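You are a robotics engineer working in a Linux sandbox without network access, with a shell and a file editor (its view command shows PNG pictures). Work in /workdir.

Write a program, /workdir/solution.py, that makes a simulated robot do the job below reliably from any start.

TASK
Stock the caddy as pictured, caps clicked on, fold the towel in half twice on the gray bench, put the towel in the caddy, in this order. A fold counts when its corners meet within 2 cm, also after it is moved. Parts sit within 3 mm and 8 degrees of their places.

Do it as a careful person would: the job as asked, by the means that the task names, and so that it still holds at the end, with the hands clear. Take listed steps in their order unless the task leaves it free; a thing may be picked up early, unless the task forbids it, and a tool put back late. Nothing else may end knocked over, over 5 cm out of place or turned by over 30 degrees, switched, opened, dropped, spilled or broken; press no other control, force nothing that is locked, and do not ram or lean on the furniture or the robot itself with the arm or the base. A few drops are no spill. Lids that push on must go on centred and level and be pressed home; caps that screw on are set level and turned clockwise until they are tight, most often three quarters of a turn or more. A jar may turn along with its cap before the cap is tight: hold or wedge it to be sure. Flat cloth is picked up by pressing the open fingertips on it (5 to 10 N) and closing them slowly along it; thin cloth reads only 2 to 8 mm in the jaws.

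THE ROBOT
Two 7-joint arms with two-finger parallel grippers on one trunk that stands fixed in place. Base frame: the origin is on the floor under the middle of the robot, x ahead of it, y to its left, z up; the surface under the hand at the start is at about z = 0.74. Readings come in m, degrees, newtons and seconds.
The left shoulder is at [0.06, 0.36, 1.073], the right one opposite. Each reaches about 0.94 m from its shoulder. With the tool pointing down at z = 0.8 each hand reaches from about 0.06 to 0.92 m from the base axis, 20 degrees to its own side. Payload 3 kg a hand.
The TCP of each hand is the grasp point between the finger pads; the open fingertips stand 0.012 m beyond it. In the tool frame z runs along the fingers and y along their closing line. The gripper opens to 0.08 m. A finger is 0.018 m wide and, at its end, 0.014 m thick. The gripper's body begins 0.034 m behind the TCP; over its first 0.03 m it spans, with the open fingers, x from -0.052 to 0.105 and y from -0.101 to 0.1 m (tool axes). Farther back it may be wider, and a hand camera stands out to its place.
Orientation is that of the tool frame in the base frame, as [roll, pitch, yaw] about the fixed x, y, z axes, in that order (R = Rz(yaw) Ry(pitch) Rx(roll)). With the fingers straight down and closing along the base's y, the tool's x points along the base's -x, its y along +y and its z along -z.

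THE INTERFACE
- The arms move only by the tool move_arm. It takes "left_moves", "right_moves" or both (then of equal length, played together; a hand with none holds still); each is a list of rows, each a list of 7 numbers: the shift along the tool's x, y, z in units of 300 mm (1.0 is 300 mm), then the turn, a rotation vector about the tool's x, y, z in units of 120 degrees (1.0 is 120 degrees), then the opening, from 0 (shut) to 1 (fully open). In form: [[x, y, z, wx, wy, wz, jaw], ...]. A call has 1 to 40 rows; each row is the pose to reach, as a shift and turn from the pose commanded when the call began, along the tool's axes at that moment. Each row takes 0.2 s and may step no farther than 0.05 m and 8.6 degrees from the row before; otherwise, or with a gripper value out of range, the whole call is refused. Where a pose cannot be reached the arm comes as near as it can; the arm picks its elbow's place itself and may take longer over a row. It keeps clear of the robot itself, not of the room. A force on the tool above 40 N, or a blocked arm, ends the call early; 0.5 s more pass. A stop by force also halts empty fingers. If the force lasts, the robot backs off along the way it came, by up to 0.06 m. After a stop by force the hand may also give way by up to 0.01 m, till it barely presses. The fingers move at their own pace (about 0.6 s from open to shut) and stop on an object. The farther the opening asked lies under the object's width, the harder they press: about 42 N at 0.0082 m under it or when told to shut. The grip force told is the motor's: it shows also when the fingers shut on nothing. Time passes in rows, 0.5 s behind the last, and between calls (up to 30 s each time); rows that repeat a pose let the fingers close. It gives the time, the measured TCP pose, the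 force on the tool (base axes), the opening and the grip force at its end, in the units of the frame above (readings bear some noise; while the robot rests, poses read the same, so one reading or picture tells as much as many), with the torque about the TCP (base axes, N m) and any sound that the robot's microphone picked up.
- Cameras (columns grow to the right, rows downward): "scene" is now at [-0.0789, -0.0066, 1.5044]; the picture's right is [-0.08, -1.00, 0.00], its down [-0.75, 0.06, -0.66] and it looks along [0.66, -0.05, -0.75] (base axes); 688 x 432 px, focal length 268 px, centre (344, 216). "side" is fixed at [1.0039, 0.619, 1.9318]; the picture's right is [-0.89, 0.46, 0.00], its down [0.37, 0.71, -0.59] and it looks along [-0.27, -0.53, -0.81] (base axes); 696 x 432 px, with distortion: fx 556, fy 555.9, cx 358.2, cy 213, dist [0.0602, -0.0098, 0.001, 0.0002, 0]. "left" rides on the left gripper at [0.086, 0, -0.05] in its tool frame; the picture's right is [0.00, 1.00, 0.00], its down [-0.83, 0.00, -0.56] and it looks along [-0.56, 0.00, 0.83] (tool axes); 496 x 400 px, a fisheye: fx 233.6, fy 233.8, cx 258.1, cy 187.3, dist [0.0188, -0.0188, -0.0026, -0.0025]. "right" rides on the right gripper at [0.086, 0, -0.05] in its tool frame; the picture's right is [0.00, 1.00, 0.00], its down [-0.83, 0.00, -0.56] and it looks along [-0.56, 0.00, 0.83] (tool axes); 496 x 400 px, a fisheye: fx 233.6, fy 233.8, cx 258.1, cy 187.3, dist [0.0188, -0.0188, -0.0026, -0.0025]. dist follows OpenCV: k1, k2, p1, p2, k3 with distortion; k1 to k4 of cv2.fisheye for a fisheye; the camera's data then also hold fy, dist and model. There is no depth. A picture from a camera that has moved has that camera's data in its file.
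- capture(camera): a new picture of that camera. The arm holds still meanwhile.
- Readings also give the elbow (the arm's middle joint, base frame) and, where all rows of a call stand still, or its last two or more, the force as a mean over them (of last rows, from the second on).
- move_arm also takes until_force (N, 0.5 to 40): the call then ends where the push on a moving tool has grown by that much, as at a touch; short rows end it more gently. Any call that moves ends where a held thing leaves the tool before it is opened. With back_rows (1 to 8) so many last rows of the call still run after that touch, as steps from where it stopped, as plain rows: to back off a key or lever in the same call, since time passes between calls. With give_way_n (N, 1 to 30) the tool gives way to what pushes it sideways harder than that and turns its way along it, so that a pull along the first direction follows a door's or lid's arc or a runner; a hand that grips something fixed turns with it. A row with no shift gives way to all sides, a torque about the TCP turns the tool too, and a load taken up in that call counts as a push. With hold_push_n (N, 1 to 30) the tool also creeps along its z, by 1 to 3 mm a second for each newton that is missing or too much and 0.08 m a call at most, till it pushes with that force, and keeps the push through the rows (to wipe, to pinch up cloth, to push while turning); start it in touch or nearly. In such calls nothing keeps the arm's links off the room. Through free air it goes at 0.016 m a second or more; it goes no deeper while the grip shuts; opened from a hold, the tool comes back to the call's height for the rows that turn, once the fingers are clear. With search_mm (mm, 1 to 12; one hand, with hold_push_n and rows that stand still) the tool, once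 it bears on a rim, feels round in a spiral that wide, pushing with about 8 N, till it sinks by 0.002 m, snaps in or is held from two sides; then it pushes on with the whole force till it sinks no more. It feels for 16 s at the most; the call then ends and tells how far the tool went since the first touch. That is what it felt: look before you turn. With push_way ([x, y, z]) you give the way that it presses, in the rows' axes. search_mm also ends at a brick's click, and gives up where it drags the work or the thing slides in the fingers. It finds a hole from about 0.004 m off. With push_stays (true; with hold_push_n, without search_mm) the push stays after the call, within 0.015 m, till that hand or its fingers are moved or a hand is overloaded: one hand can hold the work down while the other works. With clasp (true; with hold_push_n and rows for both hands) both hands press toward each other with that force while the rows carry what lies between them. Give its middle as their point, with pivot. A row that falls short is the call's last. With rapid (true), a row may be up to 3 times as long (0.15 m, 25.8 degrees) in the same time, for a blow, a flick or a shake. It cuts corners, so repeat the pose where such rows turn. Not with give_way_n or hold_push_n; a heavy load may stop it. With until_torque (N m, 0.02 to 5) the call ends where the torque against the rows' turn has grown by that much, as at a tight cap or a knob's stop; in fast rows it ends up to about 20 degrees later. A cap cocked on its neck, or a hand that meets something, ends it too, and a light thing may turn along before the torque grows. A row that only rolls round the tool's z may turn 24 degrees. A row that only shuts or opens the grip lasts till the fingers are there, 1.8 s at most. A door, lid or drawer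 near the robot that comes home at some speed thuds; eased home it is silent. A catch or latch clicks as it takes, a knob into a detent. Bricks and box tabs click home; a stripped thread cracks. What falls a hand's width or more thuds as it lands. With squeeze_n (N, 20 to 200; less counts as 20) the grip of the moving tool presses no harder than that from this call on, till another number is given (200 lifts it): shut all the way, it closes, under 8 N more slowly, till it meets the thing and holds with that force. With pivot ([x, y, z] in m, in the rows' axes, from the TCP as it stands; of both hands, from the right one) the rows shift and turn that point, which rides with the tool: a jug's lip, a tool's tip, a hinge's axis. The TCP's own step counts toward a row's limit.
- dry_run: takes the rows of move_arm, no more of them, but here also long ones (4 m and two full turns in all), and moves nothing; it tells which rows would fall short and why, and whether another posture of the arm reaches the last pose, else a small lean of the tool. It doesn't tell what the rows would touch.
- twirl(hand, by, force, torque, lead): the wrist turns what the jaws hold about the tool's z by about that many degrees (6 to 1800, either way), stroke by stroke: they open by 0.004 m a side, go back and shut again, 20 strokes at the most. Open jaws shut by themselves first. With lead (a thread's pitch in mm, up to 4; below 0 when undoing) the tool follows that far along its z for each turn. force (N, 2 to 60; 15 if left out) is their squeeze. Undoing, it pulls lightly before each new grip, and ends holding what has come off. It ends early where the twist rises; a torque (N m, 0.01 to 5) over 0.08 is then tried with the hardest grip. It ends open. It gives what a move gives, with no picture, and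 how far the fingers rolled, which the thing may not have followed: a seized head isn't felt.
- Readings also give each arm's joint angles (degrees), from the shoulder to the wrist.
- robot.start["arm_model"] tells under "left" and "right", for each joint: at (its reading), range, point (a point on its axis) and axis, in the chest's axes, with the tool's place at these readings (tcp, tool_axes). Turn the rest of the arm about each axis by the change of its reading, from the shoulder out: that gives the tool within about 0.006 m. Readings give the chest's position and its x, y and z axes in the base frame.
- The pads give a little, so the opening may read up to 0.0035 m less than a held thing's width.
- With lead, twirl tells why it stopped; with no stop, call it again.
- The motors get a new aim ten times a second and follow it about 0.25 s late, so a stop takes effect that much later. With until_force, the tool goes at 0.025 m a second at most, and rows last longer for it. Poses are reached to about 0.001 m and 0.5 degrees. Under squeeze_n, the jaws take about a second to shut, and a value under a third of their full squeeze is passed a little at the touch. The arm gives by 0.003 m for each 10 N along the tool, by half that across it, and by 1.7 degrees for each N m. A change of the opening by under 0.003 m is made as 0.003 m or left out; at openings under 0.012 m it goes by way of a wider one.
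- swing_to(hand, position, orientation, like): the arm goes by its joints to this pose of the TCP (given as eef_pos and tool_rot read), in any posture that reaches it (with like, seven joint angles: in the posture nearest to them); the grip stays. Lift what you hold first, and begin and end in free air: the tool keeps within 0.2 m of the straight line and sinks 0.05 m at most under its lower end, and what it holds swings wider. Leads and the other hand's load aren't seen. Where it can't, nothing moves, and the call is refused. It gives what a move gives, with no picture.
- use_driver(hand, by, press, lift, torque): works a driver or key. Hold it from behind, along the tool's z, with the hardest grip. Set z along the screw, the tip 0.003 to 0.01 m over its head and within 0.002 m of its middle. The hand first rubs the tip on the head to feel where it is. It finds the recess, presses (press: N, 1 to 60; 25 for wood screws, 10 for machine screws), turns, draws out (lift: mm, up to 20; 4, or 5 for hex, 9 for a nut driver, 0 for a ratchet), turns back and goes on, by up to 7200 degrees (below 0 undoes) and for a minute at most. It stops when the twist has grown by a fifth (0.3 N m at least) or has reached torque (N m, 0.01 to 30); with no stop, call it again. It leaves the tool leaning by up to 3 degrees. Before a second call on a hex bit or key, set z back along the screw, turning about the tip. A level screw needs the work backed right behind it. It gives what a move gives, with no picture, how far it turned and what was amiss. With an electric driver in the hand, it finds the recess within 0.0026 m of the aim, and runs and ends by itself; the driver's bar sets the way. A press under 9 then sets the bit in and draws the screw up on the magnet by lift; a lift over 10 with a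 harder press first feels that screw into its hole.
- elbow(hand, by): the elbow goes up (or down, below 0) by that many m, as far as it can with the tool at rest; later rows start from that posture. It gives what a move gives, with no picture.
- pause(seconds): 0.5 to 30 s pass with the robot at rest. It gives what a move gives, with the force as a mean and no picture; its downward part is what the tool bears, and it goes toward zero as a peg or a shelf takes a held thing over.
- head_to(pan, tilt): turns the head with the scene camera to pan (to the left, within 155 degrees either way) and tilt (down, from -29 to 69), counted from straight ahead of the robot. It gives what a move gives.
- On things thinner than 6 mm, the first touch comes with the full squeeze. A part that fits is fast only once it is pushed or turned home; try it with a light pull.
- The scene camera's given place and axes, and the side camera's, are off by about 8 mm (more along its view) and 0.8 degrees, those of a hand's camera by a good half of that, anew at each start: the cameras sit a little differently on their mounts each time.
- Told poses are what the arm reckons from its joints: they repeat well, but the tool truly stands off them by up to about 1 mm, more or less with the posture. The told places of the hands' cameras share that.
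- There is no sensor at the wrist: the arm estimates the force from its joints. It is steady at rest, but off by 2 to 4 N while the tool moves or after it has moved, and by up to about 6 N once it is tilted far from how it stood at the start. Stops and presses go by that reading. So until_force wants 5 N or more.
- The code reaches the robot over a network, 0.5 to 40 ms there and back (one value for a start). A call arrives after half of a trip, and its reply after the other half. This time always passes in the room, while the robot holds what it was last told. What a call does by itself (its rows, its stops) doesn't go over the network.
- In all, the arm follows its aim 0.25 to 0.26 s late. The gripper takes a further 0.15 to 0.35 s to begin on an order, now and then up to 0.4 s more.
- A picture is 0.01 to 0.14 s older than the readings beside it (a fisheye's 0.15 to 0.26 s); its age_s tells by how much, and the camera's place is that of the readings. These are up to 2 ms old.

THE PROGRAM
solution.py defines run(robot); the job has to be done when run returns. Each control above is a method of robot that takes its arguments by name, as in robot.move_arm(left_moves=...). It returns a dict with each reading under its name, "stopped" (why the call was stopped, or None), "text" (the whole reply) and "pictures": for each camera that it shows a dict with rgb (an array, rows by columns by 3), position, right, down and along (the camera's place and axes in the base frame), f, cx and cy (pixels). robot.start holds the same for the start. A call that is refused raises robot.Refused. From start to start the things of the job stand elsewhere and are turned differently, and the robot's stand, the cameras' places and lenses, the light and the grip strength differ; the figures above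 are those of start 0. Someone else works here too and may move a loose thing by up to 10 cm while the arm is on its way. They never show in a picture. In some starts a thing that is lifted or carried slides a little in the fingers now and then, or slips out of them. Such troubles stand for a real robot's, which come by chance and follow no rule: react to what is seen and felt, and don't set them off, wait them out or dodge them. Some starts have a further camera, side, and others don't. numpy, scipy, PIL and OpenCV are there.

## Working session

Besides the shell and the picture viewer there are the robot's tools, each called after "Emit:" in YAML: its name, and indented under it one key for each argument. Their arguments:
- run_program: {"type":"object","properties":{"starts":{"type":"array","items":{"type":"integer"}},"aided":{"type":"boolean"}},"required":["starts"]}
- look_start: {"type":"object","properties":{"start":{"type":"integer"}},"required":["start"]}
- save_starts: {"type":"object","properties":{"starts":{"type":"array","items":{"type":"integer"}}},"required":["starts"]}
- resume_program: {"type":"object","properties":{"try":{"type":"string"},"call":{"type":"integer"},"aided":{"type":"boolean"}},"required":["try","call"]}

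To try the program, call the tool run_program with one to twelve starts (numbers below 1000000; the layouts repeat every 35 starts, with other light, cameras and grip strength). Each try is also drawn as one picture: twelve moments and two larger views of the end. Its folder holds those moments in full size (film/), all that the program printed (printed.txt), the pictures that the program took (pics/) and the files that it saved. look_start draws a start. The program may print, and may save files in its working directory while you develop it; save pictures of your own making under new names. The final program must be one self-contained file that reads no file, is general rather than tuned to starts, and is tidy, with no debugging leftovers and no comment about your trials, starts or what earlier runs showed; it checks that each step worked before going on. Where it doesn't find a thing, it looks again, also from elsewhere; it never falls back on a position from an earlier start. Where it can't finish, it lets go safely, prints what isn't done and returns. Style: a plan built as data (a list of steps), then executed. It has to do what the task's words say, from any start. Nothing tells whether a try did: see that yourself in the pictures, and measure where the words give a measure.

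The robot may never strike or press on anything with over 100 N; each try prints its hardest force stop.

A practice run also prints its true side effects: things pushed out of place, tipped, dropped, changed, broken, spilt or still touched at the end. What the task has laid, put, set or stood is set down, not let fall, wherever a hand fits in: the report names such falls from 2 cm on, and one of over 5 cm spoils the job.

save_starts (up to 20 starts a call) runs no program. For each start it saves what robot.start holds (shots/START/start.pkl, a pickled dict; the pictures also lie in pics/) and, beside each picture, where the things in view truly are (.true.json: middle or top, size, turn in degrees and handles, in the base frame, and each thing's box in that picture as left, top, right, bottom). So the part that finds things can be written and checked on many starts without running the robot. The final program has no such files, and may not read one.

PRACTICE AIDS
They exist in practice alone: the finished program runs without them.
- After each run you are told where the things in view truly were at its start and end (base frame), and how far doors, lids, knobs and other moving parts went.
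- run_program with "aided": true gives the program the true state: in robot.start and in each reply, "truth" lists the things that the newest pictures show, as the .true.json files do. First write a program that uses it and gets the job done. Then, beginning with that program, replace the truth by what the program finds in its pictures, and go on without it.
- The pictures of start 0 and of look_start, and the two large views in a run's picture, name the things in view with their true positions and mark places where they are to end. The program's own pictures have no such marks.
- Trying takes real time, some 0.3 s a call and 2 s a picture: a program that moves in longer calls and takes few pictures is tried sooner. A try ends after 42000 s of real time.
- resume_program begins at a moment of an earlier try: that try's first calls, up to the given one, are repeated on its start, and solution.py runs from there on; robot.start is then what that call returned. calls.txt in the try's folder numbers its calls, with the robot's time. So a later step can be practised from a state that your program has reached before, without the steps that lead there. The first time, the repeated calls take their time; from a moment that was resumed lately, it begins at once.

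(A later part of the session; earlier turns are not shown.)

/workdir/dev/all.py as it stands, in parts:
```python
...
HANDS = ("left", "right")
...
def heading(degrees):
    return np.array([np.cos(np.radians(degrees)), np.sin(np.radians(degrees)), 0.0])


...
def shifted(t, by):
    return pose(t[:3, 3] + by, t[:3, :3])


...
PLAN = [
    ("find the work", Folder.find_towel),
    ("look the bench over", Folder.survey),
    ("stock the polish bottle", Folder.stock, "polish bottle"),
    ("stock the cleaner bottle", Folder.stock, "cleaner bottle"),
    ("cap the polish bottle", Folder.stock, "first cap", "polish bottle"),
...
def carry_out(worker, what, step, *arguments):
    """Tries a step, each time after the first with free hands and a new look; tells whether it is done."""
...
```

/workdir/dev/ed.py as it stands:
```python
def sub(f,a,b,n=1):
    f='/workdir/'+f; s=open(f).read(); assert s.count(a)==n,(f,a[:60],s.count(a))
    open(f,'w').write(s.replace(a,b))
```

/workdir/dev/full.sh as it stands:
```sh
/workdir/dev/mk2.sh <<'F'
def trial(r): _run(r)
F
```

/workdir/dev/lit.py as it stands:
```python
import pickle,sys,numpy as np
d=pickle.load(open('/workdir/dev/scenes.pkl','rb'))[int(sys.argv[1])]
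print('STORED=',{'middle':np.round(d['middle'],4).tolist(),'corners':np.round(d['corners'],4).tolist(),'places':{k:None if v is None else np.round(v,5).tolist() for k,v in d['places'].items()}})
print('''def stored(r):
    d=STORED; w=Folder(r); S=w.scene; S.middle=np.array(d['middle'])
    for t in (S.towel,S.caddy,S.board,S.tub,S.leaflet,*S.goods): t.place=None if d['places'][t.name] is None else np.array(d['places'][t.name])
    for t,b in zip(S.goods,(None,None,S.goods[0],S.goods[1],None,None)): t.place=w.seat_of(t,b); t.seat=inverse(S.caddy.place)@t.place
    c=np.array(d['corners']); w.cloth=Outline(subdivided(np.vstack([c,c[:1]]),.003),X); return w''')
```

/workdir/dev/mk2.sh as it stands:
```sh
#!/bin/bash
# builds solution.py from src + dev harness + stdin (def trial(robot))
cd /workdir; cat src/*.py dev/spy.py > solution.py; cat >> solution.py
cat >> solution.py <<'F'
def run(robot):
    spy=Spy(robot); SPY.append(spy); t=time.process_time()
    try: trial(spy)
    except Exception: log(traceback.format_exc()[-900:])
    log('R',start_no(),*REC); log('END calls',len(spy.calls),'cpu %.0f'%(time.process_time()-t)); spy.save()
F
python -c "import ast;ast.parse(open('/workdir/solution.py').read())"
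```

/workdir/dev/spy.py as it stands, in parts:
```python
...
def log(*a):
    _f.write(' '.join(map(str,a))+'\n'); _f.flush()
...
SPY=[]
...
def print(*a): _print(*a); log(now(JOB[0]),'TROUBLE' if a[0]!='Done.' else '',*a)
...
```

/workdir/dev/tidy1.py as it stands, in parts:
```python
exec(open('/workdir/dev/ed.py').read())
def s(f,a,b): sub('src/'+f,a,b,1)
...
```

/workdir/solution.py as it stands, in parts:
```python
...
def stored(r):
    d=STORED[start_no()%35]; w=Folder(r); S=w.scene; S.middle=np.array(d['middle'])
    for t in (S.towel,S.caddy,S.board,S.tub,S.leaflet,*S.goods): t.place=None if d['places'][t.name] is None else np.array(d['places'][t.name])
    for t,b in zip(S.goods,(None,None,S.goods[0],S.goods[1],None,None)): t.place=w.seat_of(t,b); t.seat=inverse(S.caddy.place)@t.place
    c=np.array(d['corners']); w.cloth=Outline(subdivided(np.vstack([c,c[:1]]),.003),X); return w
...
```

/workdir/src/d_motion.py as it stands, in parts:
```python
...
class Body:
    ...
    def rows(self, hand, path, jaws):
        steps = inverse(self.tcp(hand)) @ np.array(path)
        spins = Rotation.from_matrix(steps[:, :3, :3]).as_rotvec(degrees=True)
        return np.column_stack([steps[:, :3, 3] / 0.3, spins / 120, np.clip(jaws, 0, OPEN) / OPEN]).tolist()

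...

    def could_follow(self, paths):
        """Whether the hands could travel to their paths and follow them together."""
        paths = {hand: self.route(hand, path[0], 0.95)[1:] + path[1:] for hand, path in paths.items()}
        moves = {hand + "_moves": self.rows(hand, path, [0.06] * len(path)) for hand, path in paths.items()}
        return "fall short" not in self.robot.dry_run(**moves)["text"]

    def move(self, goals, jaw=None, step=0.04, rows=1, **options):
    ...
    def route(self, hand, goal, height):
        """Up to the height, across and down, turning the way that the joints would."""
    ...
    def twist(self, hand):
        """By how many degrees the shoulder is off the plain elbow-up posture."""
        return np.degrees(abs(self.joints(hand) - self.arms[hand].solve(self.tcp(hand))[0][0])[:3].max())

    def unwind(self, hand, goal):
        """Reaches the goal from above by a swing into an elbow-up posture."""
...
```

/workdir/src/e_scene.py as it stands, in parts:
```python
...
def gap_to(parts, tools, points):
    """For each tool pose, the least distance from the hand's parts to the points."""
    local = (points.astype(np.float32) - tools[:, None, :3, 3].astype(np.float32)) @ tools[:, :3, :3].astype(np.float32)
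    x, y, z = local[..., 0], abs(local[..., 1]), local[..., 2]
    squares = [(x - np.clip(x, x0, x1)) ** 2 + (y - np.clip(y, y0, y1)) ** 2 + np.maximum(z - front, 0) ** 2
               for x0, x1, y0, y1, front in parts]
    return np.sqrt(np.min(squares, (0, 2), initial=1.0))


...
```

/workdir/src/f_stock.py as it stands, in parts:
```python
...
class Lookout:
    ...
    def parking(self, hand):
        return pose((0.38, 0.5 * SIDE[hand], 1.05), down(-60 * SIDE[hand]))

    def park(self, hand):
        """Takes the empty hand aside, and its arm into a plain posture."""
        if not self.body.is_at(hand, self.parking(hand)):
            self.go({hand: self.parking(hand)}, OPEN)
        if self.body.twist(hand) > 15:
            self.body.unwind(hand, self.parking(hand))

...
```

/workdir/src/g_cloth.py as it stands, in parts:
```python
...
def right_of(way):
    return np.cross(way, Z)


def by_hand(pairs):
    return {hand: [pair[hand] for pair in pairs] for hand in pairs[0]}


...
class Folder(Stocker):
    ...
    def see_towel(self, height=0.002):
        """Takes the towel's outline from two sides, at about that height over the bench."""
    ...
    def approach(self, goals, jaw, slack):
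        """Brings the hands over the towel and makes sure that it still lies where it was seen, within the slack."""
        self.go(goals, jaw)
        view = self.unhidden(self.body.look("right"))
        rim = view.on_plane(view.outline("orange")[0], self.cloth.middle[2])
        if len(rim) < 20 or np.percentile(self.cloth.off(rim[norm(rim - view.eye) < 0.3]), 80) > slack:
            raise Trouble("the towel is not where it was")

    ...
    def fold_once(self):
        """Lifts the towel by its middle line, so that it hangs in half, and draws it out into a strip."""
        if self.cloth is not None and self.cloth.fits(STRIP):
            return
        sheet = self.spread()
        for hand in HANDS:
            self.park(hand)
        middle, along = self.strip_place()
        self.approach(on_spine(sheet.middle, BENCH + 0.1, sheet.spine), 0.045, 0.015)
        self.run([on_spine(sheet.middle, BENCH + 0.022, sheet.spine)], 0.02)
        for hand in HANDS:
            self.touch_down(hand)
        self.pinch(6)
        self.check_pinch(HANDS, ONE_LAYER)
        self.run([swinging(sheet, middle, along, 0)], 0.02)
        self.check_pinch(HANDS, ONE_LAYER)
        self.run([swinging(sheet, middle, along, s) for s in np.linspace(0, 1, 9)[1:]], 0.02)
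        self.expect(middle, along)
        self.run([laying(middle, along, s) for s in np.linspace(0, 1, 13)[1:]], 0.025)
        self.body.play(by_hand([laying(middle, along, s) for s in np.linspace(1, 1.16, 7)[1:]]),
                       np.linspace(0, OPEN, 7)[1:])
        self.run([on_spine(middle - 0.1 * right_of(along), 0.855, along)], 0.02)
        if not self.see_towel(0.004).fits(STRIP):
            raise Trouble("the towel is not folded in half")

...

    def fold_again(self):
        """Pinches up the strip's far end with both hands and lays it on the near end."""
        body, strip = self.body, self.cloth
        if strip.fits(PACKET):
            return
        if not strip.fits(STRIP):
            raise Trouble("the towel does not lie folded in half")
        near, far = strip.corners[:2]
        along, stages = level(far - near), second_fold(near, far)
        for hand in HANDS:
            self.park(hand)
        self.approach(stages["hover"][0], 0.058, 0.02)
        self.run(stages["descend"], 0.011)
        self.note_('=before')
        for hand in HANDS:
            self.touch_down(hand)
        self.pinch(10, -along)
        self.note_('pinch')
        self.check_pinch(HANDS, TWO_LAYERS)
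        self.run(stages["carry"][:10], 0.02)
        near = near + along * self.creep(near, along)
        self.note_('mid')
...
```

```bash
cd /workdir && python - <<'P'
exec(open('dev/ed.py').read())
sub('src/e_scene.py','''    """For each tool pose, the least distance from the hand's parts to the points."""
''','''    """For each tool pose, the least distance from the hand's parts to the points."""
    if len(tools) > 20:
        return np.concatenate([gap_to(parts, tools[i:i + 20], points) for i in range(0, len(tools), 20)])
''')
sub('src/d_motion.py','''    def could_follow(self, paths):
        """Whether the hands could travel to their paths and follow them together."""
        paths = {hand: self.route(hand, path[0], 0.95)[1:] + path[1:] for hand, path in paths.items()}
        moves = {hand + "_moves": self.rows(hand, path, [0.06] * len(path)) for hand, path in paths.items()}
        return "fall short" not in self.robot.dry_run(**moves)["text"]
''','''    def forecast(self, paths):
        """What the robot says of the paths, without moving."""
        moves = {hand + "_moves": self.rows(hand, path, [0.06] * len(path)) for hand, path in paths.items()}
        return self.robot.dry_run(**moves)["text"]

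    def could_follow(self, paths):
        """Whether the hands could travel to their paths and follow them together."""
        paths = {hand: self.route(hand, path[0], 0.95)[1:] + path[1:] for hand, path in paths.items()}
        return "fall short" not in self.forecast(paths)
''')
sub('src/f_stock.py','''    def park(self, hand):
        """Takes the empty hand aside, and its arm into a plain posture."""''','''    def park(self, hand, twist=15):
        """Takes the empty hand aside, and its arm to within so many degrees of a plain posture."""''')
sub('src/f_stock.py','''        if self.body.twist(hand) > 15:
            self.body.unwind(hand, self.parking(hand))''','''        if self.body.twist(hand) > twist:
            self.body.unwind(hand, self.parking(hand))''')
sub('src/g_cloth.py','''        for hand in HANDS:
            self.park(hand)
''','''        for hand in HANDS:
            self.park(hand, twist=5)
''',2)
sub('src/g_cloth.py','''    def fold_again(self):''','''    def part_arms(self, pairs, along):
        """Lowers the right elbow, which takes it outward, while the poses would leave little room between the arms."""
        paths = by_hand(pairs)
        trials = [{**paths, "left": [shifted(tool, closer * right_of(along)) for tool in paths["left"]]}
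                  for closer in (0, 0.006, 0.012)]
        for _ in range(2):
            if any("other arm" in self.body.forecast(trial) for trial in trials):
                self.body.reply = self.body.robot.elbow(hand="right", by=-0.03)

    def fold_again(self):''')
sub('src/g_cloth.py','''        self.approach(stages["hover"][0], 0.058, 0.02)
''','''        self.approach(stages["hover"][0], 0.058, 0.02)
        self.part_arms(stages["descend"] + stages["carry"] + stages["sweep"][-1:], along)
''')
sub('dev/mk2.sh',"""'cpu %.0f'%(time.process_time()-t));""","""'cpu %.0f'%(time.process_time()-t),'MB',__import__('resource').getrusage(0).ru_maxrss//1024);""")
P
cat dev/lib.py; python /tmp/mem.py
(python dev/lit.py 12; cat <<'E'
def trial(r):
    w=stored(r); b=w.body
    w.cloth.middle=w.scene.middle+(-.02,.02,0); w.cloth.along=heading(35)
    w.see_towel(0.004); k=[s[0] for s in PLAN].index('fold it in half again')
    undone=list(itertools.dropwhile(lambda step:carry_out(w,*step),PLAN[k:])); print('Not done' if undone else 'Done.')
    log([c[0] for c in SPY[0].calls if c[0] in('elbow','swing_to')])
E
) | dev/mk2.sh
```

```text
import sys,json,glob,pickle,os,time
sys.path.insert(0,'/workdir/dev')
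exec(compile(''.join(open(f).read() for f in sorted(glob.glob('/workdir/src/*.py'))),'/workdir/dev/all.py','exec'))
open('/workdir/dev/all.py','w').write(''.join(open(f).read() for f in sorted(glob.glob('/workdir/src/*.py'))))
from sheet import sheet
np.set_printoptions(precision=4,suppress=True,linewidth=200)
def mm(v): return np.round(np.array(v)*1000,1).tolist()
def load(f):
    d=json.load(open(f[:-4]+'.json')); d['rgb']=cv2.imread(f)[...,::-1].copy(); return View(d)
def top(v,c,u,z,half=(.2,.2),res=.001):
    "rectified: picture up = u"
    e=np.cross(u,Z); a=np.arange(half[0],-half[0],-res); b=np.arange(-half[1],half[1],res)
    P=at_height(c,z)+a[:,None,None]*u+b[None,:,None]*e
    return v.sample(P)[...,::-1].copy()
def runs(*tags): return [r for t in tags for r in sorted(glob.glob('/workdir/runs/%s*'%t),key=lambda r:int(r.split('start')[-1]))]
def calls(run):
    C=pickle.load(open(run+'/calls.pkl','rb'))
    for n,kw,r in C:
        if isinstance(r,dict):
            for p in (r.get('pictures') or {}).values(): p['rgb']=cv2.imdecode(p['png'],1)
    return C
def views(run):
    "all hand views of a run (with .no, .truth) and the calls"
    C=calls(run); out=[]; last=C[0][2]
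    for i,(n,kw,r) in enumerate(C):
        if not isinstance(r,dict): continue
        if 'left_eef_pos' in r: last=r
        if n=='capture' and kw['camera'] in HANDS:
            h=kw['camera']
            T=pose(last[h+'_eef_pos'],Rotation.from_euler('xyz',last[h+'_tool_rot'],degrees=True).as_matrix())
            v=View(r['pictures'][h],h,T,last[h+'_gripper_width']); v.no=i; v.truth=r.get('truth'); out.append(v)
    return out,C
def truths(C):
    seen={}
    for n,kw,r in C:
        if isinstance(r,dict):
            for t in r.get('truth') or []:
                if 'centre' in t: seen.setdefault((t['name'],tuple(np.round(t['centre'],2)) if 'cap' in t['name'] else 0),t)
    return list(seen.values())
def draw(v,fits,scale=2):
    im=cv2.resize((v.rgb[...,::-1]*255).astype(np.uint8),None,fx=scale,fy=scale,interpolation=cv2.INTER_CUBIC)
    for shape,T in fits:
        p,d,o=shape.rim(T,v.eye)
        for a,b in zip(v.project(p-d/2),v.project(p+d/2)): cv2.line(im,tuple((((a+.5)*scale-.5)*8).astype(int).tolist()),tuple((((b+.5)*scale-.5)*8).astype(int).tolist()),(255,0,255),1,cv2.LINE_AA,3)
    return im
NAMES={'polish bottle':(BOTTLE,'yellow'),'cleaner bottle':(BOTTLE,'green'),'red buffing block':(BLOCK,'red'),'blue buffing block':(BLOCK,'blue'),'black bottle cap':(CAP,'black')}
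def loose_cases():
    cases=pickle.load(open('/workdir/dev/loose.pkl','rb'))
    for c in cases:
        V=[]
        for d in c['V']: v=View.__new__(View); v.__dict__.update(d); v.rgb=v.rgb.astype(np.float32); V.append(v)
        c['V']=V
    return cases
def cap_cases(kind):
    for i,c in enumerate(pickle.load(open('/workdir/dev/caps.pkl','rb'))):
        if c['kind']!=kind: continue
        V=[]
        for d in c['V']: v=View.__new__(View); v.__dict__.update(d); v.maps={}; v.rgb=cv2.imdecode(d['rgb'],1).astype(np.float32)/255; V.append(v)
        c['V']=V; c['i']=i; yield c
def cap_true(t): return pose(t['centre'],turn(Z,t['yaw']-90)@turn(Y,t['tilt']))
class R: pass
def lookout(c):
    r=R(); r.start=c['start']; j=Lookout(r); S=j.scene
    S.middle=at_height(c['tw']['centre'],BENCH); S.towel.place=pose(c['tw']['centre'],UPRIGHT); S.board.place=pose(c['bd']['centre'],turn(Z,c['bd']['yaw']+90)); return j
rss0 152
peak 29 9.537551164627075
rss 158
```

Emit:
resume_program:
  try: "078_start1202"
  call: 474
  aided: true

```text
start 1202: the program ran to its end; ended at 981 s after 103 calls; force stops 0; side effects: none; picture: runs/084_start1202/film.png
truly, at the start (base frame, m): polish bottle middle [0.664, 0.086, 0.758], turned 93.0 degrees; cleaner bottle middle [0.537, 0.08, 0.795], turned -91.0 degrees; red buffing block middle [0.551, 0.181, 0.752], turned -173.0 degrees; blue buffing block middle [0.534, -0.059, 0.752], turned -153.0 degrees; black bottle cap middle [0.449, 0.06, 0.76], turned 0.0 degrees; black bottle cap middle [0.573, -0.017, 0.76], turned 101.0 degrees; towel middle [0.517, -0.27, 0.741], its own corners [[0.343, -0.091, 0.741], [0.342, -0.433, 0.741], [0.683, -0.443, 0.741], [0.684, -0.099, 0.741]], 100% lying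 open; gray bench top [0.697, -0.27, 0.74], turned 90.0 degrees; caddy top [0.531, -0.6, 0.746], turned -90.0 degrees; care goods board middle [0.474, 0.059, 0.746], turned -89.0 degrees; caddy middle [0.502, -0.6, 0.752], turned -90.0 degrees; towel tub middle [0.765, 0.184, 0.77], turned -94.0 degrees
truly, at the end (base frame, m): polish bottle middle [0.38, -0.512, 0.789], turned -89.0 degrees; cleaner bottle middle [0.38, -0.569, 0.789], turned -88.0 degrees; red buffing block middle [0.38, -0.629, 0.776], turned 90.0 degrees; blue buffing block middle [0.379, -0.687, 0.776], turned -90.0 degrees; black bottle cap middle [0.38, -0.569, 0.83], turned -109.0 degrees; black bottle cap middle [0.38, -0.512, 0.83], turned 119.0 degrees; towel middle [0.526, -0.603, 0.751], its own corners [[0.445, -0.533, 0.758], [0.443, -0.525, 0.747], [0.446, -0.517, 0.748], [0.449, -0.521, 0.751]], 28% lying open; gray bench top [0.697, -0.27, 0.74], turned 90.0 degrees; caddy top [0.531, -0.599, 0.746], turned -90.0 degrees; caddy middle [0.502, -0.599, 0.752], turned -90.0 degrees
Done.
```

```bash
cd /workdir && cut -c1-600 runs/084_start1202/log.txt | grep -v TOUCH; cat dev/judge.py | head -60; cat dev/brief.sh dev/sum.sh dev/cl.sh; rm -rf /tmp/bash_jobs.*/../nothing; du -sh runs
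```

```text
#6 t785   towel [354.1, 166.7, 346.2, 166.3] misfit 12 dir 35 -2,-1 1,-1
#35 t842   towel [169.5, 171.3, 163.3, 169.3] misfit 9 dir 35 0,-1
#52 t881   towel [170.9, 169.5, 165.8, 169.7] misfit 9 dir -135 3,-2
#65 t916   towel [170.5, 170.3, 164.7, 171.1] misfit 10 dir -135 2,-0
#80 t958   towel [168.2, 168.0, 163.0, 171.4] misfit 9 dir -114 1,4
#91 t981   towel [167.6, 172.6, 162.9, 168.1] misfit 9 dir -91 -3,0
#91 t981  Done.
['elbow', 'elbow', 'swing_to']
R 1202 pinch[b5,1 w8.1,3.9] creep6 mid[b3,1 w7.8,3.6] held[b3,1 w7.8,3.6] open[b3,1 5,6 -8,3 -10,-1 z18,4 M24] swept[b3,1 2,5 -8,3 -10,-1 z15,4 M20] slid[1,5 -9,3 -11,-2 z13,4 M18] iron[-0,6 -9,3 -11,-2 z12,4 M17] iron[-0,6 -8,3 -10,-1 z10,4 M15] flap[-0,6 -8,2 -10,-1 z10,5 M15] grip w3.6 in w3.6 rel[8,-2 -0,-8 -2,-5 z8,14 M16] END[8,-2 -4,-6 -8,-3 z11,4 M19]
END calls 92 cpu 5 MB 174
import numpy as np, itertools
def corners(name,C):
    C=np.array(C)*1000; n=np.linalg.norm
    P=list(itertools.combinations(range(4),2))
    print(name,'all pairs 3D %.1f'%max(n(C[i]-C[k]) for i,k in P),'| fold pairs 3D %.1f'%max(n(C[i]-C[k]) for i,k in((0,1),(1,2),(2,3),(3,0))),
      '| all pairs 2D %.1f'%max(n((C[i]-C[k])[:2]) for i,k in P),'| along,out,z rel c1:',*['(%.0f,%.0f,%.0f)'%(-(C[i]-C[1])[1],-(C[i]-C[1])[0],(C[i]-C[1])[2]) for i in(0,3,2)])
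#!/bin/bash
# short logs: plans, troubles, big errors
for d in /workdir/runs/$1*; do echo "== $(basename $d)"; python3 - $d/log.txt <<'P'
import sys,re
out=[]
for l in open(sys.argv[1]):
    l=l.rstrip(); s=l.strip()
    if s.startswith(('File','^','~','Traceback')) or 'let go' in l or s.endswith('TOUCH;') and 'heard' not in l: continue
    m=re.search(r'e\[([-\d.]+),([-\d.]+),([-\d.]+)\] t(\d+)/(\d+)',l)
    if 'SURVEY' in l:
        bad=[p for p in l.split('SURVEY')[1].split('|') if 'None' in p or (m:=re.search(r'e\[([-\d.]+),([-\d.]+),([-\d.]+)\] t(\d+)/(\d+)',p)) and (max(abs(float(x)) for x in m.groups()[:3])>3 or 'cap' in p and abs(int(m[4])-int(m[5]))>10)]
        out.append('\n'+l.split(' SURVEY')[0]+' SURVEY '+'|'.join(bad)); continue
    if '  towel [' in l: break
    if ' PLAN ' in l:
        w=l.split(); out.append('['+w[0]+' '+w[3][:3]+' '+w[5][0]+(' LAST' if 'LAST' in l else ' '+w[6][:4]+' '+w[8]+' →'+w[11])+']'); continue
    if m and ('pick' in l or 'grip' in l or 'insert' in l or 'around' in l or 'check_seat' in l or 'follow_caddy' in l):
        big=max(abs(float(x)) for x in m.groups()[:3])>2.2 or ('block' not in l and abs(int(m[4])-int(m[5]))>8) or float((re.search(r' q([\d.]+)',l) or [0,1])[1])<.4 or float((re.search(r' g([\d.]+)',l) or [0,0])[1])>.15
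        if not big: continue
    if 'no truth' in l: continue
    if 'LABEL' in l: out.append(s.replace(' true ','/')); continue
    if 'PROBES' in l: out.append('{'+s.split(' ',2)[2]+'}'); continue
    if 'heard: snap' in l: out.append('SNAP'); continue
    out.append('\n  '+s[:190].replace('move_arm ','').replace('the right tool went since the first touch','search').replace(' | stopped in row 1 (right hand): it sank and bears again, or is held from two sides',' sank')+'\n')
print(re.sub(r'\n\s*\n','\n',' '.join(out)).strip())
P
done
#!/bin/bash
# compact summary of a batch
for d in $(ls -d /workdir/runs/$1* | sort -t t -k3 -n); do
grep -h "TROUBLE\|Error\|limit at\|out of reach\|blocked\|REFUSED" $d/log.txt | sed 's/move_arm //; s/, approached as far as the arm can//; s/(1 is at the shoulder)//; s/the force on the tool passed its //; s/(the readings are from after the stop)//' | cut -c1-130 | head -${2:-6}
grep -h "^R " $d/log.txt | sed 's/\.0//g; s/, /,/g; s/ grip w[0-9.]* in w[0-9.]*//; s/ \(iron\|held\|open\|swept\|slid\|rel\)\[[^]]*\]//g; s/pinch\[b[-0-9,]* /[/'; done
#!/bin/bash
for t in "$@"; do grep -h "^R " /workdir/runs/$t*/log.txt | sed 's/ iron\[[^]]*\]//g; s/ slid\[[^]]*\]//g; s/ grip w[0-9.]* in w[0-9.]*//; s/ rel\[[^]]*\]//; s/ swept\[[^]]*\]//; s/\.0\b//g; s/, /,/g; s/ open\[[^]]*\]//; s/mid\[\(b[-0-9,]*\) [^]]*\]/\1/; s/held\[\(b[-0-9,]*\) [^]]*\]/\1/;s/pinch//' | cut -c1-230; done
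11G	runs
```

```bash
cd /workdir && bash dev/full.sh && cp -r src dev/src_085 && wc -l solution.py
```

```text
2225 solution.py
```

Emit:
run_program:
  starts: [1196,1203,1208,1211,1202,1214,1215,1216,1217,1218,1219,1220]
  aided: true

```text
start 1196: the program ran to its end; ended at 733 s after 406 calls; force stops 0; side effects: none; picture: runs/085_start1196/film.png
truly, at the start (base frame, m): polish bottle middle [0.532, 0.162, 0.795], turned 10.0 degrees; cleaner bottle middle [0.602, 0.245, 0.758], turned -10.0 degrees; red buffing block middle [0.353, 0.044, 0.782], turned 90.0 degrees; blue buffing block middle [0.445, 0.093, 0.782], turned 37.0 degrees; black bottle cap middle [0.368, 0.193, 0.753], turned -4.0 degrees; black bottle cap middle [0.366, 0.103, 0.76], turned 134.0 degrees; towel middle [0.517, -0.22, 0.741], its own corners [[0.343, -0.041, 0.741], [0.342, -0.383, 0.741], [0.683, -0.393, 0.741], [0.684, -0.049, 0.741]], 100% lying open; gray bench top [0.697, -0.22, 0.74], turned 90.0 degrees; caddy top [0.531, -0.55, 0.746], turned -90.0 degrees; caddy middle [0.502, -0.55, 0.752], turned -90.0 degrees; care goods board middle [0.471, 0.101, 0.746], turned -90.0 degrees; care kit leaflet middle [0.86, -0.181, 0.873], turned -108.0 degrees; towel tub middle [0.765, 0.282, 0.77], turned -92.0 degrees
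truly, at the end (base frame, m): polish bottle middle [0.379, -0.462, 0.789], turned -89.0 degrees; cleaner bottle middle [0.38, -0.52, 0.789], turned -91.0 degrees; red buffing block middle [0.379, -0.579, 0.776], turned 90.0 degrees; blue buffing block middle [0.379, -0.637, 0.776], turned 90.0 degrees; black bottle cap middle [0.38, -0.52, 0.83], turned 72.0 degrees; black bottle cap middle [0.379, -0.462, 0.83], turned 50.0 degrees; towel middle [0.529, -0.55, 0.75], its own corners [[0.446, -0.477, 0.76], [0.448, -0.478, 0.747], [0.448, -0.468, 0.749], [0.448, -0.467, 0.751]], 27% lying open; gray bench top [0.697, -0.22, 0.74], turned 90.0 degrees; caddy top [0.531, -0.55, 0.746], turned -90.0 degrees; caddy middle [0.502, -0.55, 0.752], turned -90.0 degrees
Done.

start 1203: the program ran to its end; ended at 706 s after 391 calls; force stops 0; side effects: none; picture: runs/085_start1203/film.png
truly, at the start (base frame, m): polish bottle middle [0.513, 0.22, 0.795], turned -97.0 degrees; cleaner bottle middle [0.474, 0.136, 0.795], turned 110.0 degrees; red buffing block middle [0.479, 0.306, 0.752], turned 144.0 degrees; blue buffing block middle [0.397, 0.137, 0.782], turned 156.0 degrees; black bottle cap middle [0.435, 0.202, 0.76], turned 160.0 degrees; black bottle cap middle [0.328, 0.145, 0.76], turned 169.0 degrees; towel middle [0.467, -0.121, 0.741], its own corners [[0.293, 0.059, 0.741], [0.292, -0.283, 0.741], [0.633, -0.293, 0.741], [0.634, 0.05, 0.741]], 100% lying open; gray bench top [0.647, -0.12, 0.74], turned 90.0 degrees; caddy top [0.481, -0.45, 0.746], turned -90.0 degrees; caddy middle [0.452, -0.45, 0.752], turned -90.0 degrees; care goods board middle [0.428, 0.19, 0.746], turned -97.0 degrees; towel tub middle [0.619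, 0.384, 0.77], turned -98.0 degrees; care kit leaflet middle [0.791, -0.201, 0.873], turned -93.0 degrees
truly, at the end (base frame, m): polish bottle middle [0.328, -0.361, 0.789], turned -90.0 degrees; cleaner bottle middle [0.329, -0.419, 0.789], turned -91.0 degrees; red buffing block middle [0.328, -0.48, 0.776], turned -90.0 degrees; blue buffing block middle [0.33, -0.537, 0.776], turned 90.0 degrees; black bottle cap middle [0.329, -0.419, 0.83], turned 48.0 degrees; black bottle cap middle [0.328, -0.361, 0.83], turned 39.0 degrees; towel middle [0.481, -0.453, 0.751], its own corners [[0.403, -0.375, 0.759], [0.399, -0.369, 0.747], [0.401, -0.366, 0.748], [0.413, -0.37, 0.75]], 27% lying open; gray bench top [0.647, -0.12, 0.74], turned 90.0 degrees; caddy top [0.481, -0.45, 0.746], turned -90.0 degrees; caddy middle [0.452, -0.45, 0.752], turned -90.0 degrees; towel tub middle [0.619, 0.384, 0.77], turned -98.0 degrees; care kit leaflet middle [0.791, -0.201, 0.873], turned -93.0 degrees; care goods board middle [0.428, 0.19, 0.746], turned -97.0 degrees
Done.

start 1208: the program ran to its end; ended at 914 s after 508 calls; force stops 0; side effects: none; picture: runs/085_start1208/film.png
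truly, at the start (base frame, m): polish bottle middle [0.623, 0.257, 0.758], turned -90.0 degrees; cleaner bottle middle [0.372, 0.037, 0.759], turned -179.0 degrees; red buffing block middle [0.459, 0.216, 0.782], turned 16.0 degrees; blue buffing block middle [0.432, 0.277, 0.782], turned 131.0 degrees; black bottle cap middle [0.29, 0.211, 0.753], turned 88.0 degrees; black bottle cap middle [0.505, 0.168, 0.76], turned 138.0 degrees; towel middle [0.467, -0.12, 0.741], its own corners [[0.293, 0.059, 0.741], [0.292, -0.283, 0.741], [0.633, -0.293, 0.741], [0.634, 0.051, 0.741]], 100% lying open; gray bench top [0.647, -0.12, 0.74], turned 90.0 degrees; caddy top [0.481, -0.45, 0.746], turned -90.0 degrees; caddy middle [0.452, -0.45, 0.752], turned -90.0 degrees; care goods board middle [0.427, 0.2, 0.746], turned -90.0 degrees; towel tub middle [0.653, 0.407, 0.77], turned -87.0 degrees; care kit leaflet middle [0.834, -0.194, 0.873], turned -97.0 degrees
truly, at the end (base frame, m): polish bottle middle [0.33, -0.362, 0.789], turned -90.0 degrees; cleaner bottle middle [0.329, -0.421, 0.789], turned -91.0 degrees; red buffing block middle [0.33, -0.48, 0.776], turned -90.0 degrees; blue buffing block middle [0.329, -0.539, 0.776], turned 89.0 degrees; black bottle cap middle [0.329, -0.421, 0.83], turned 100.0 degrees; black bottle cap middle [0.33, -0.362, 0.83], turned 0.0 degrees; towel middle [0.478, -0.451, 0.751], its own corners [[0.396, -0.379, 0.757], [0.397, -0.367, 0.747], [0.398, -0.363, 0.748], [0.402, -0.37, 0.751]], 27% lying open; gray bench top [0.647, -0.12, 0.74], turned 90.0 degrees; caddy top [0.481, -0.45, 0.746], turned -90.0 degrees; caddy middle [0.452, -0.45, 0.752], turned -90.0 degrees; towel tub middle [0.653, 0.407, 0.77], turned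 -87.0 degrees; care goods board middle [0.427, 0.2, 0.746], turned -90.0 degrees
cap the polish bottle: the first cap is not in the grip
Done.

start 1211: the program ran to its end; ended at 855 s after 496 calls; force stops 1, the hardest at 47 N; side effects: none; picture: runs/085_start1211/film.png
truly, at the start (base frame, m): polish bottle middle [0.456, 0.285, 0.795], turned -171.0 degrees; cleaner bottle middle [0.526, 0.227, 0.795], turned -155.0 degrees; red buffing block middle [0.635, 0.286, 0.752], turned 112.0 degrees; blue buffing block middle [0.41, 0.26, 0.782], turned 111.0 degrees; black bottle cap middle [0.555, 0.343, 0.76], turned 122.0 degrees; black bottle cap middle [0.38, 0.314, 0.76], turned 120.0 degrees; towel middle [0.517, -0.071, 0.741], its own corners [[0.343, 0.109, 0.741], [0.342, -0.233, 0.741], [0.683, -0.243, 0.741], [0.684, 0.1, 0.741]], 100% lying open; gray bench top [0.697, -0.07, 0.74], turned 90.0 degrees; caddy top [0.531, -0.4, 0.746], turned -90.0 degrees; care kit leaflet middle [0.855, -0.105, 0.873], turned -97.0 degrees; caddy middle [0.502, -0.4, 0.752], turned -90.0 degrees; care goods board middle [0.472, 0.258, 0.746], turned -81.0 degrees; towel tub middle [0.767, 0.415, 0.77], turned -107.0 degrees
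truly, at the end (base frame, m): polish bottle middle [0.379, -0.313, 0.789], turned -91.0 degrees; cleaner bottle middle [0.379, -0.37, 0.789], turned -89.0 degrees; red buffing block middle [0.38, -0.43, 0.776], turned -90.0 degrees; blue buffing block middle [0.379, -0.489, 0.776], turned 89.0 degrees; black bottle cap middle [0.379, -0.313, 0.83], turned -66.0 degrees; black bottle cap middle [0.379, -0.37, 0.83], turned 147.0 degrees; towel middle [0.531, -0.402, 0.75], its own corners [[0.446, -0.33, 0.759], [0.449, -0.328, 0.747], [0.452, -0.321, 0.748], [0.449, -0.317, 0.75]], 27% lying open; gray bench top [0.697, -0.07, 0.74], turned 90.0 degrees; caddy top [0.531, -0.4, 0.746], turned -90.0 degrees; caddy middle [0.502, -0.4, 0.752], turned -90.0 degrees; care goods board middle [0.472, 0.258, 0.746], turned -81.0 degrees
cap the cleaner bottle: the second cap is not in the grip
stock the red block: the red block is not in the grip
Done.

start 1202: the program ran to its end; ended at 696 s after 412 calls; force stops 0; side effects: none; picture: runs/085_start1202/film.png
truly, at the start (base frame, m): polish bottle middle [0.664, 0.086, 0.758], turned 93.0 degrees; cleaner bottle middle [0.537, 0.08, 0.795], turned -91.0 degrees; red buffing block middle [0.551, 0.181, 0.752], turned -173.0 degrees; blue buffing block middle [0.534, -0.059, 0.752], turned -153.0 degrees; black bottle cap middle [0.449, 0.06, 0.76], turned 0.0 degrees; black bottle cap middle [0.573, -0.017, 0.76], turned 101.0 degrees; towel middle [0.517, -0.27, 0.741], its own corners [[0.343, -0.091, 0.741], [0.342, -0.433, 0.741], [0.683, -0.443, 0.741], [0.684, -0.099, 0.741]], 100% lying open; gray bench top [0.697, -0.27, 0.74], turned 90.0 degrees; caddy top [0.531, -0.6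, 0.746], turned -90.0 degrees; care goods board middle [0.474, 0.059, 0.746], turned -89.0 degrees; caddy middle [0.502, -0.6, 0.752], turned -90.0 degrees; towel tub middle [0.765, 0.184, 0.77], turned -94.0 degrees
truly, at the end (base frame, m): polish bottle middle [0.38, -0.512, 0.789], turned -90.0 degrees; cleaner bottle middle [0.378, -0.57, 0.789], turned -89.0 degrees; red buffing block middle [0.379, -0.63, 0.776], turned -90.0 degrees; blue buffing block middle [0.38, -0.687, 0.776], turned -90.0 degrees; black bottle cap middle [0.378, -0.57, 0.83], turned -98.0 degrees; black bottle cap middle [0.38, -0.512, 0.83], turned 120.0 degrees; towel middle [0.529, -0.599, 0.751], its own corners [[0.445, -0.522, 0.759], [0.45, -0.527, 0.747], [0.451, -0.517, 0.748], [0.444, -0.514, 0.75]], 27% lying open; gray bench top [0.697, -0.27, 0.74], turned 90.0 degrees; caddy top [0.531, -0.6, 0.746], turned -90.0 degrees; caddy middle [0.502, -0.6, 0.752], turned -90.0 degrees
Done.

start 1214: the program ran to its end; ended at 675 s after 378 calls; force stops 0; side effects: none; picture: runs/085_start1214/film.png
truly, at the start (base frame, m): polish bottle middle [0.501, -0.102, 0.759], turned 171.0 degrees; cleaner bottle middle [0.419, -0.019, 0.795], turned 136.0 degrees; red buffing block middle [0.524, 0.066, 0.782], turned -49.0 degrees; blue buffing block middle [0.399, 0.046, 0.782], turned -11.0 degrees; black bottle cap middle [0.613, 0.083, 0.753], turned -94.0 degrees; black bottle cap middle [0.345, -0.024, 0.754], turned 49.0 degrees; towel middle [0.517, -0.27, 0.741], its own corners [[0.343, -0.091, 0.741], [0.342, -0.433, 0.741], [0.683, -0.443, 0.741], [0.684, -0.099, 0.741]], 100% lying open; gray bench top [0.697, -0.27, 0.74],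 turned 90.0 degrees; caddy top [0.531, -0.6, 0.746], turned -90.0 degrees; care goods board middle [0.477, 0.05, 0.746], turned -90.0 degrees; caddy middle [0.502, -0.6, 0.752], turned -90.0 degrees
truly, at the end (base frame, m): polish bottle middle [0.38, -0.512, 0.789], turned -88.0 degrees; cleaner bottle middle [0.38, -0.57, 0.789], turned -89.0 degrees; red buffing block middle [0.38, -0.63, 0.776], turned -90.0 degrees; blue buffing block middle [0.38, -0.687, 0.776], turned -90.0 degrees; black bottle cap middle [0.38, -0.512, 0.83], turned 117.0 degrees; black bottle cap middle [0.38, -0.57, 0.83], turned 179.0 degrees; towel middle [0.532, -0.602, 0.751], its own corners [[0.446, -0.531, 0.758], [0.454, -0.524, 0.747], [0.455, -0.517, 0.748], [0.451, -0.517, 0.751]], 27% lying open; gray bench top [0.697, -0.27, 0.74], turned 90.0 degrees; caddy top [0.531, -0.6, 0.746], turned -90.0 degrees; caddy middle [0.502, -0.6, 0.752], turned -90.0 degrees
Done.

start 1215: the program ran to its end; ended at 811 s after 483 calls; force stops 0; side effects: none; picture: runs/085_start1215/film.png
truly, at the start (base frame, m): polish bottle middle [0.607, 0.09, 0.795], turned -90.0 degrees; cleaner bottle middle [0.565, 0.026, 0.795], turned -80.0 degrees; red buffing block middle [0.487, 0.123, 0.782], turned -176.0 degrees; blue buffing block middle [0.45, 0.03, 0.782], turned 157.0 degrees; black bottle cap middle [0.395, 0.028, 0.754], turned 76.0 degrees; black bottle cap middle [0.599, 0.17, 0.748], turned 3.0 degrees; towel middle [0.567, -0.27, 0.741], its own corners [[0.393, -0.091, 0.741], [0.392, -0.433, 0.741], [0.733, -0.443, 0.741], [0.734, -0.099, 0.741]], 100% lying open; gray bench top [0.747, -0.27, 0.74], turned 90.0 degrees; caddy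 top [0.581, -0.6, 0.746], turned -90.0 degrees; care goods board middle [0.527, 0.05, 0.746], turned -90.0 degrees; towel tub middle [0.799, 0.186, 0.77], turned -102.0 degrees; caddy middle [0.552, -0.6, 0.752], turned -90.0 degrees; care kit leaflet middle [0.894, -0.272, 0.873], turned -106.0 degrees
truly, at the end (base frame, m): polish bottle middle [0.43, -0.512, 0.789], turned -90.0 degrees; cleaner bottle middle [0.43, -0.571, 0.789], turned -91.0 degrees; red buffing block middle [0.429, -0.63, 0.776], turned 90.0 degrees; blue buffing block middle [0.43, -0.689, 0.776], turned 90.0 degrees; black bottle cap middle [0.43, -0.571, 0.83], turned -113.0 degrees; black bottle cap middle [0.43, -0.512, 0.83], turned -59.0 degrees; towel middle [0.582, -0.6, 0.751], its own corners [[0.5, -0.526, 0.761], [0.5, -0.526, 0.747], [0.501, -0.517, 0.748], [0.509, -0.515, 0.752]], 26% lying open; gray bench top [0.747, -0.27, 0.74], turned 90.0 degrees; caddy top [0.581, -0.6, 0.746], turned -90.0 degrees; caddy middle [0.552, -0.6, 0.752], turned -90.0 degrees
stock the blue block: the blue block does not go in
Done.

start 1216: the program ran to its end; ended at 715 s after 406 calls; force stops 0; side effects: none; picture: runs/085_start1216/film.png
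truly, at the start (base frame, m): polish bottle middle [0.627, 0.08, 0.795], turned -104.0 degrees; cleaner bottle middle [0.459, 0.068, 0.795], turned 175.0 degrees; red buffing block middle [0.561, 0.128, 0.782], turned 100.0 degrees; blue buffing block middle [0.449, -0.031, 0.753], turned -163.0 degrees; black bottle cap middle [0.595, 0.022, 0.76], turned -41.0 degrees; black bottle cap middle [0.389, 0.118, 0.753], turned 79.0 degrees; towel middle [0.567, -0.22, 0.741], its own corners [[0.394, -0.042, 0.741], [0.392, -0.383, 0.741], [0.733, -0.393, 0.741], [0.734, -0.049, 0.741]], 100% lying open; gray bench top [0.747, -0.22, 0.74], turned 90.0 degrees; caddy top [0.581, -0.55, 0.746], turned -90.0 degrees; care goods board middle [0.527, 0.1, 0.746], turned -90.0 degrees; caddy middle [0.552, -0.55, 0.752], turned -90.0 degrees
truly, at the end (base frame, m): polish bottle middle [0.429, -0.462, 0.789], turned -89.0 degrees; cleaner bottle middle [0.43, -0.52, 0.789], turned -90.0 degrees; red buffing block middle [0.43, -0.58, 0.776], turned 90.0 degrees; blue buffing block middle [0.43, -0.638, 0.776], turned 90.0 degrees; black bottle cap middle [0.429, -0.462, 0.83], turned 14.0 degrees; black bottle cap middle [0.43, -0.52, 0.83], turned 139.0 degrees; towel middle [0.581, -0.552, 0.75], its own corners [[0.503, -0.473, 0.76], [0.498, -0.469, 0.747], [0.502, -0.467, 0.748], [0.51, -0.468, 0.75]], 26% lying open; gray bench top [0.747, -0.22, 0.74], turned 90.0 degrees; caddy top [0.581, -0.55, 0.746], turned -90.0 degrees; caddy middle [0.552, -0.55, 0.752], turned -90.0 degrees
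stock the blue block: something is in the way to the blue block
Done.

start 1217: the program ran to its end; ended at 887 s after 505 calls; force stops 0; side effects: none; picture: runs/085_start1217/film.png
truly, at the start (base frame, m): polish bottle middle [0.42, 0.078, 0.795], turned -152.0 degrees; cleaner bottle middle [0.573, 0.035, 0.795], turned -142.0 degrees; red buffing block middle [0.67, 0.059, 0.752], turned -92.0 degrees; blue buffing block middle [0.56, 0.142, 0.782], turned 55.0 degrees; black bottle cap middle [0.621, 0.159, 0.76], turned -16.0 degrees; black bottle cap middle [0.429, 0.206, 0.753], turned -176.0 degrees; towel middle [0.567, -0.22, 0.741], its own corners [[0.393, -0.041, 0.741], [0.392, -0.383, 0.741], [0.733, -0.393, 0.741], [0.734, -0.049, 0.741]], 100% lying open; gray bench top [0.747, -0.22, 0.74], turned 90.0 degrees; caddy top [0.581, -0.55, 0.746], turned -90.0 degrees; care goods board middle [0.515, 0.103, 0.746], turned -95.0 degrees; caddy middle [0.552, -0.55, 0.752], turned -90.0 degrees
truly, at the end (base frame, m): polish bottle middle [0.43, -0.463, 0.789], turned -89.0 degrees; cleaner bottle middle [0.43, -0.52, 0.789], turned -90.0 degrees; red buffing block middle [0.429, -0.579, 0.776], turned -90.0 degrees; blue buffing block middle [0.429, -0.639, 0.776], turned 90.0 degrees; black bottle cap middle [0.43, -0.463, 0.83], turned 65.0 degrees; black bottle cap middle [0.43, -0.52, 0.83], turned 12.0 degrees; towel middle [0.579, -0.55, 0.751], its own corners [[0.5, -0.474, 0.759], [0.498, -0.47, 0.747], [0.5, -0.467, 0.748], [0.504, -0.467, 0.752]], 26% lying open; gray bench top [0.747, -0.22, 0.74], turned 90.0 degrees; caddy top [0.581, -0.55, 0.746], turned -90.0 degrees; caddy middle [0.552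, -0.55, 0.752], turned -90.0 degrees
stock the polish bottle: the polish bottle is not in the grip
stock the red block: the red block is not in the grip
Done.

start 1218: the program ran to its end; ended at 654 s after 362 calls; force stops 0; side effects: none; picture: runs/085_start1218/film.png
truly, at the start (base frame, m): polish bottle middle [0.493, 0.225, 0.795], turned 37.0 degrees; cleaner bottle middle [0.349, 0.3, 0.758], turned -2.0 degrees; red buffing block middle [0.403, 0.204, 0.782], turned 116.0 degrees; blue buffing block middle [0.357, 0.118, 0.782], turned 171.0 degrees; black bottle cap middle [0.322, 0.182, 0.76], turned 58.0 degrees; black bottle cap middle [0.503, 0.077, 0.76], turned 57.0 degrees; towel middle [0.467, -0.17, 0.741], its own corners [[0.293, 0.009, 0.741], [0.292, -0.333, 0.741], [0.633, -0.343, 0.741], [0.634, 0.001, 0.741]], 100% lying open; gray bench top [0.647, -0.17, 0.74], turned 90.0 degrees; caddy top [0.481, -0.5, 0.746], turned -90.0 degrees; caddy middle [0.452, -0.5, 0.752], turned -90.0 degrees; care goods board middle [0.423, 0.147, 0.746], turned -90.0 degrees; care kit leaflet middle [0.81, -0.251, 0.873], turned -95.0 degrees; towel tub middle [0.757, 0.336, 0.77], turned -104.0 degrees
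truly, at the end (base frame, m): polish bottle middle [0.329, -0.411, 0.789], turned -91.0 degrees; cleaner bottle middle [0.329, -0.47, 0.789], turned -90.0 degrees; red buffing block middle [0.33, -0.531, 0.776], turned 90.0 degrees; blue buffing block middle [0.329, -0.587, 0.776], turned 90.0 degrees; black bottle cap middle [0.329, -0.47, 0.83], turned -136.0 degrees; black bottle cap middle [0.329, -0.411, 0.83], turned -33.0 degrees; towel middle [0.481, -0.505, 0.751], its own corners [[0.397, -0.434, 0.76], [0.401, -0.429, 0.747], [0.397, -0.426, 0.749], [0.402, -0.42, 0.754]], 28% lying open; gray bench top [0.647, -0.17, 0.74], turned 90.0 degrees; caddy top [0.481, -0.5, 0.746], turned -90.0 degrees; caddy middle [0.452, -0.5, 0.752], turned -90.0 degrees; care kit leaflet middle [0.81, -0.251, 0.873], turned -95.0 degrees
Done.

start 1219: the program ran to its end; ended at 754 s after 434 calls; force stops 0; side effects: none; picture: runs/085_start1219/film.png
truly, at the start (base frame, m): polish bottle middle [0.689, 0.29, 0.795], turned -119.0 degrees; cleaner bottle middle [0.53, 0.093, 0.759], turned 3.0 degrees; red buffing block middle [0.797, 0.329, 0.76], turned -94.0 degrees; blue buffing block middle [0.531, 0.269, 0.782], turned -130.0 degrees; black bottle cap middle [0.529, 0.323, 0.76], turned -172.0 degrees; black bottle cap middle [0.68, 0.19, 0.76], turned -102.0 degrees; towel middle [0.667, -0.07, 0.741], its own corners [[0.493, 0.109, 0.741], [0.492, -0.233, 0.741], [0.833, -0.243, 0.741], [0.834, 0.101, 0.741]], 100% lying open; gray bench top [0.847, -0.07, 0.74], turned 90.0 degrees; caddy top [0.681, -0.4, 0.746], turned -90.0 degrees; care goods board middle [0.63, 0.262, 0.746], turned -86.0 degrees; caddy middle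 [0.652, -0.4, 0.752], turned -90.0 degrees
truly, at the end (base frame, m): polish bottle middle [0.529, -0.312, 0.789], turned -91.0 degrees; cleaner bottle middle [0.53, -0.369, 0.789], turned -90.0 degrees; red buffing block middle [0.53, -0.43, 0.776], turned -90.0 degrees; blue buffing block middle [0.529, -0.489, 0.776], turned -90.0 degrees; black bottle cap middle [0.53, -0.369, 0.83], turned 170.0 degrees; black bottle cap middle [0.529, -0.312, 0.83], turned 125.0 degrees; towel middle [0.682, -0.401, 0.751], its own corners [[0.602, -0.327, 0.761], [0.604, -0.321, 0.747], [0.606, -0.314, 0.748], [0.598, -0.317, 0.757]], 28% lying open; gray bench top [0.847, -0.07, 0.74], turned 90.0 degrees; caddy top [0.681, -0.4, 0.746], turned -90.0 degrees; caddy middle [0.652, -0.4, 0.752], turned -90.0 degrees; care kit leaflet middle [1.022, -0.18, 0.873], turned -108.0 degrees
Done.

start 1220: the program ran to its end; ended at 713 s after 383 calls; force stops 0; side effects: none; picture: runs/085_start1220/film.png
truly, at the start (base frame, m): polish bottle middle [0.417, 0.252, 0.795], turned 153.0 degrees; cleaner bottle middle [0.603, 0.097, 0.759], turned 4.0 degrees; red buffing block middle [0.533, 0.208, 0.782], turned 168.0 degrees; blue buffing block middle [0.55, 0.32, 0.782], turned -158.0 degrees; black bottle cap middle [0.411, 0.142, 0.748], turned 169.0 degrees; black bottle cap middle [0.399, 0.345, 0.748], turned -92.0 degrees; towel middle [0.517, -0.07, 0.741], its own corners [[0.343, 0.109, 0.741], [0.341, -0.235, 0.741], [0.683, -0.243, 0.741], [0.683, 0.1, 0.741]], 100% lying open; gray bench top [0.697, -0.07, 0.74], turned 90.0 degrees; caddy top [0.531, -0.4, 0.746], turned -90.0 degrees; caddy middle [0.502, -0.4, 0.752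], turned -90.0 degrees; care goods board middle [0.485, 0.253, 0.746], turned -89.0 degrees; towel tub middle [0.684, 0.446, 0.77], turned -100.0 degrees; care kit leaflet middle [0.846, -0.158, 0.873], turned -71.0 degrees
truly, at the end (base frame, m): polish bottle middle [0.379, -0.313, 0.789], turned -88.0 degrees; cleaner bottle middle [0.379, -0.37, 0.789], turned -89.0 degrees; red buffing block middle [0.379, -0.431, 0.776], turned 90.0 degrees; blue buffing block middle [0.379, -0.489, 0.776], turned -89.0 degrees; black bottle cap middle [0.379, -0.313, 0.83], turned 177.0 degrees; black bottle cap middle [0.379, -0.37, 0.83], turned -179.0 degrees; towel middle [0.53, -0.402, 0.751], its own corners [[0.454, -0.329, 0.762], [0.446, -0.322, 0.747], [0.447, -0.317, 0.748], [0.457, -0.316, 0.75]], 27% lying open; gray bench top [0.697, -0.07, 0.74], turned 90.0 degrees; caddy top [0.531, -0.4, 0.746], turned -90.0 degrees; caddy middle [0.502, -0.4, 0.752], turned -90.0 degrees; care goods board middle [0.485, 0.253, 0.746], turned -89.0 degrees; care kit leaflet middle [0.846, -0.158, 0.873], turned -71.0 degrees; towel tub middle [0.684, 0.446, 0.77], turned -100.0 degrees
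Done.
```

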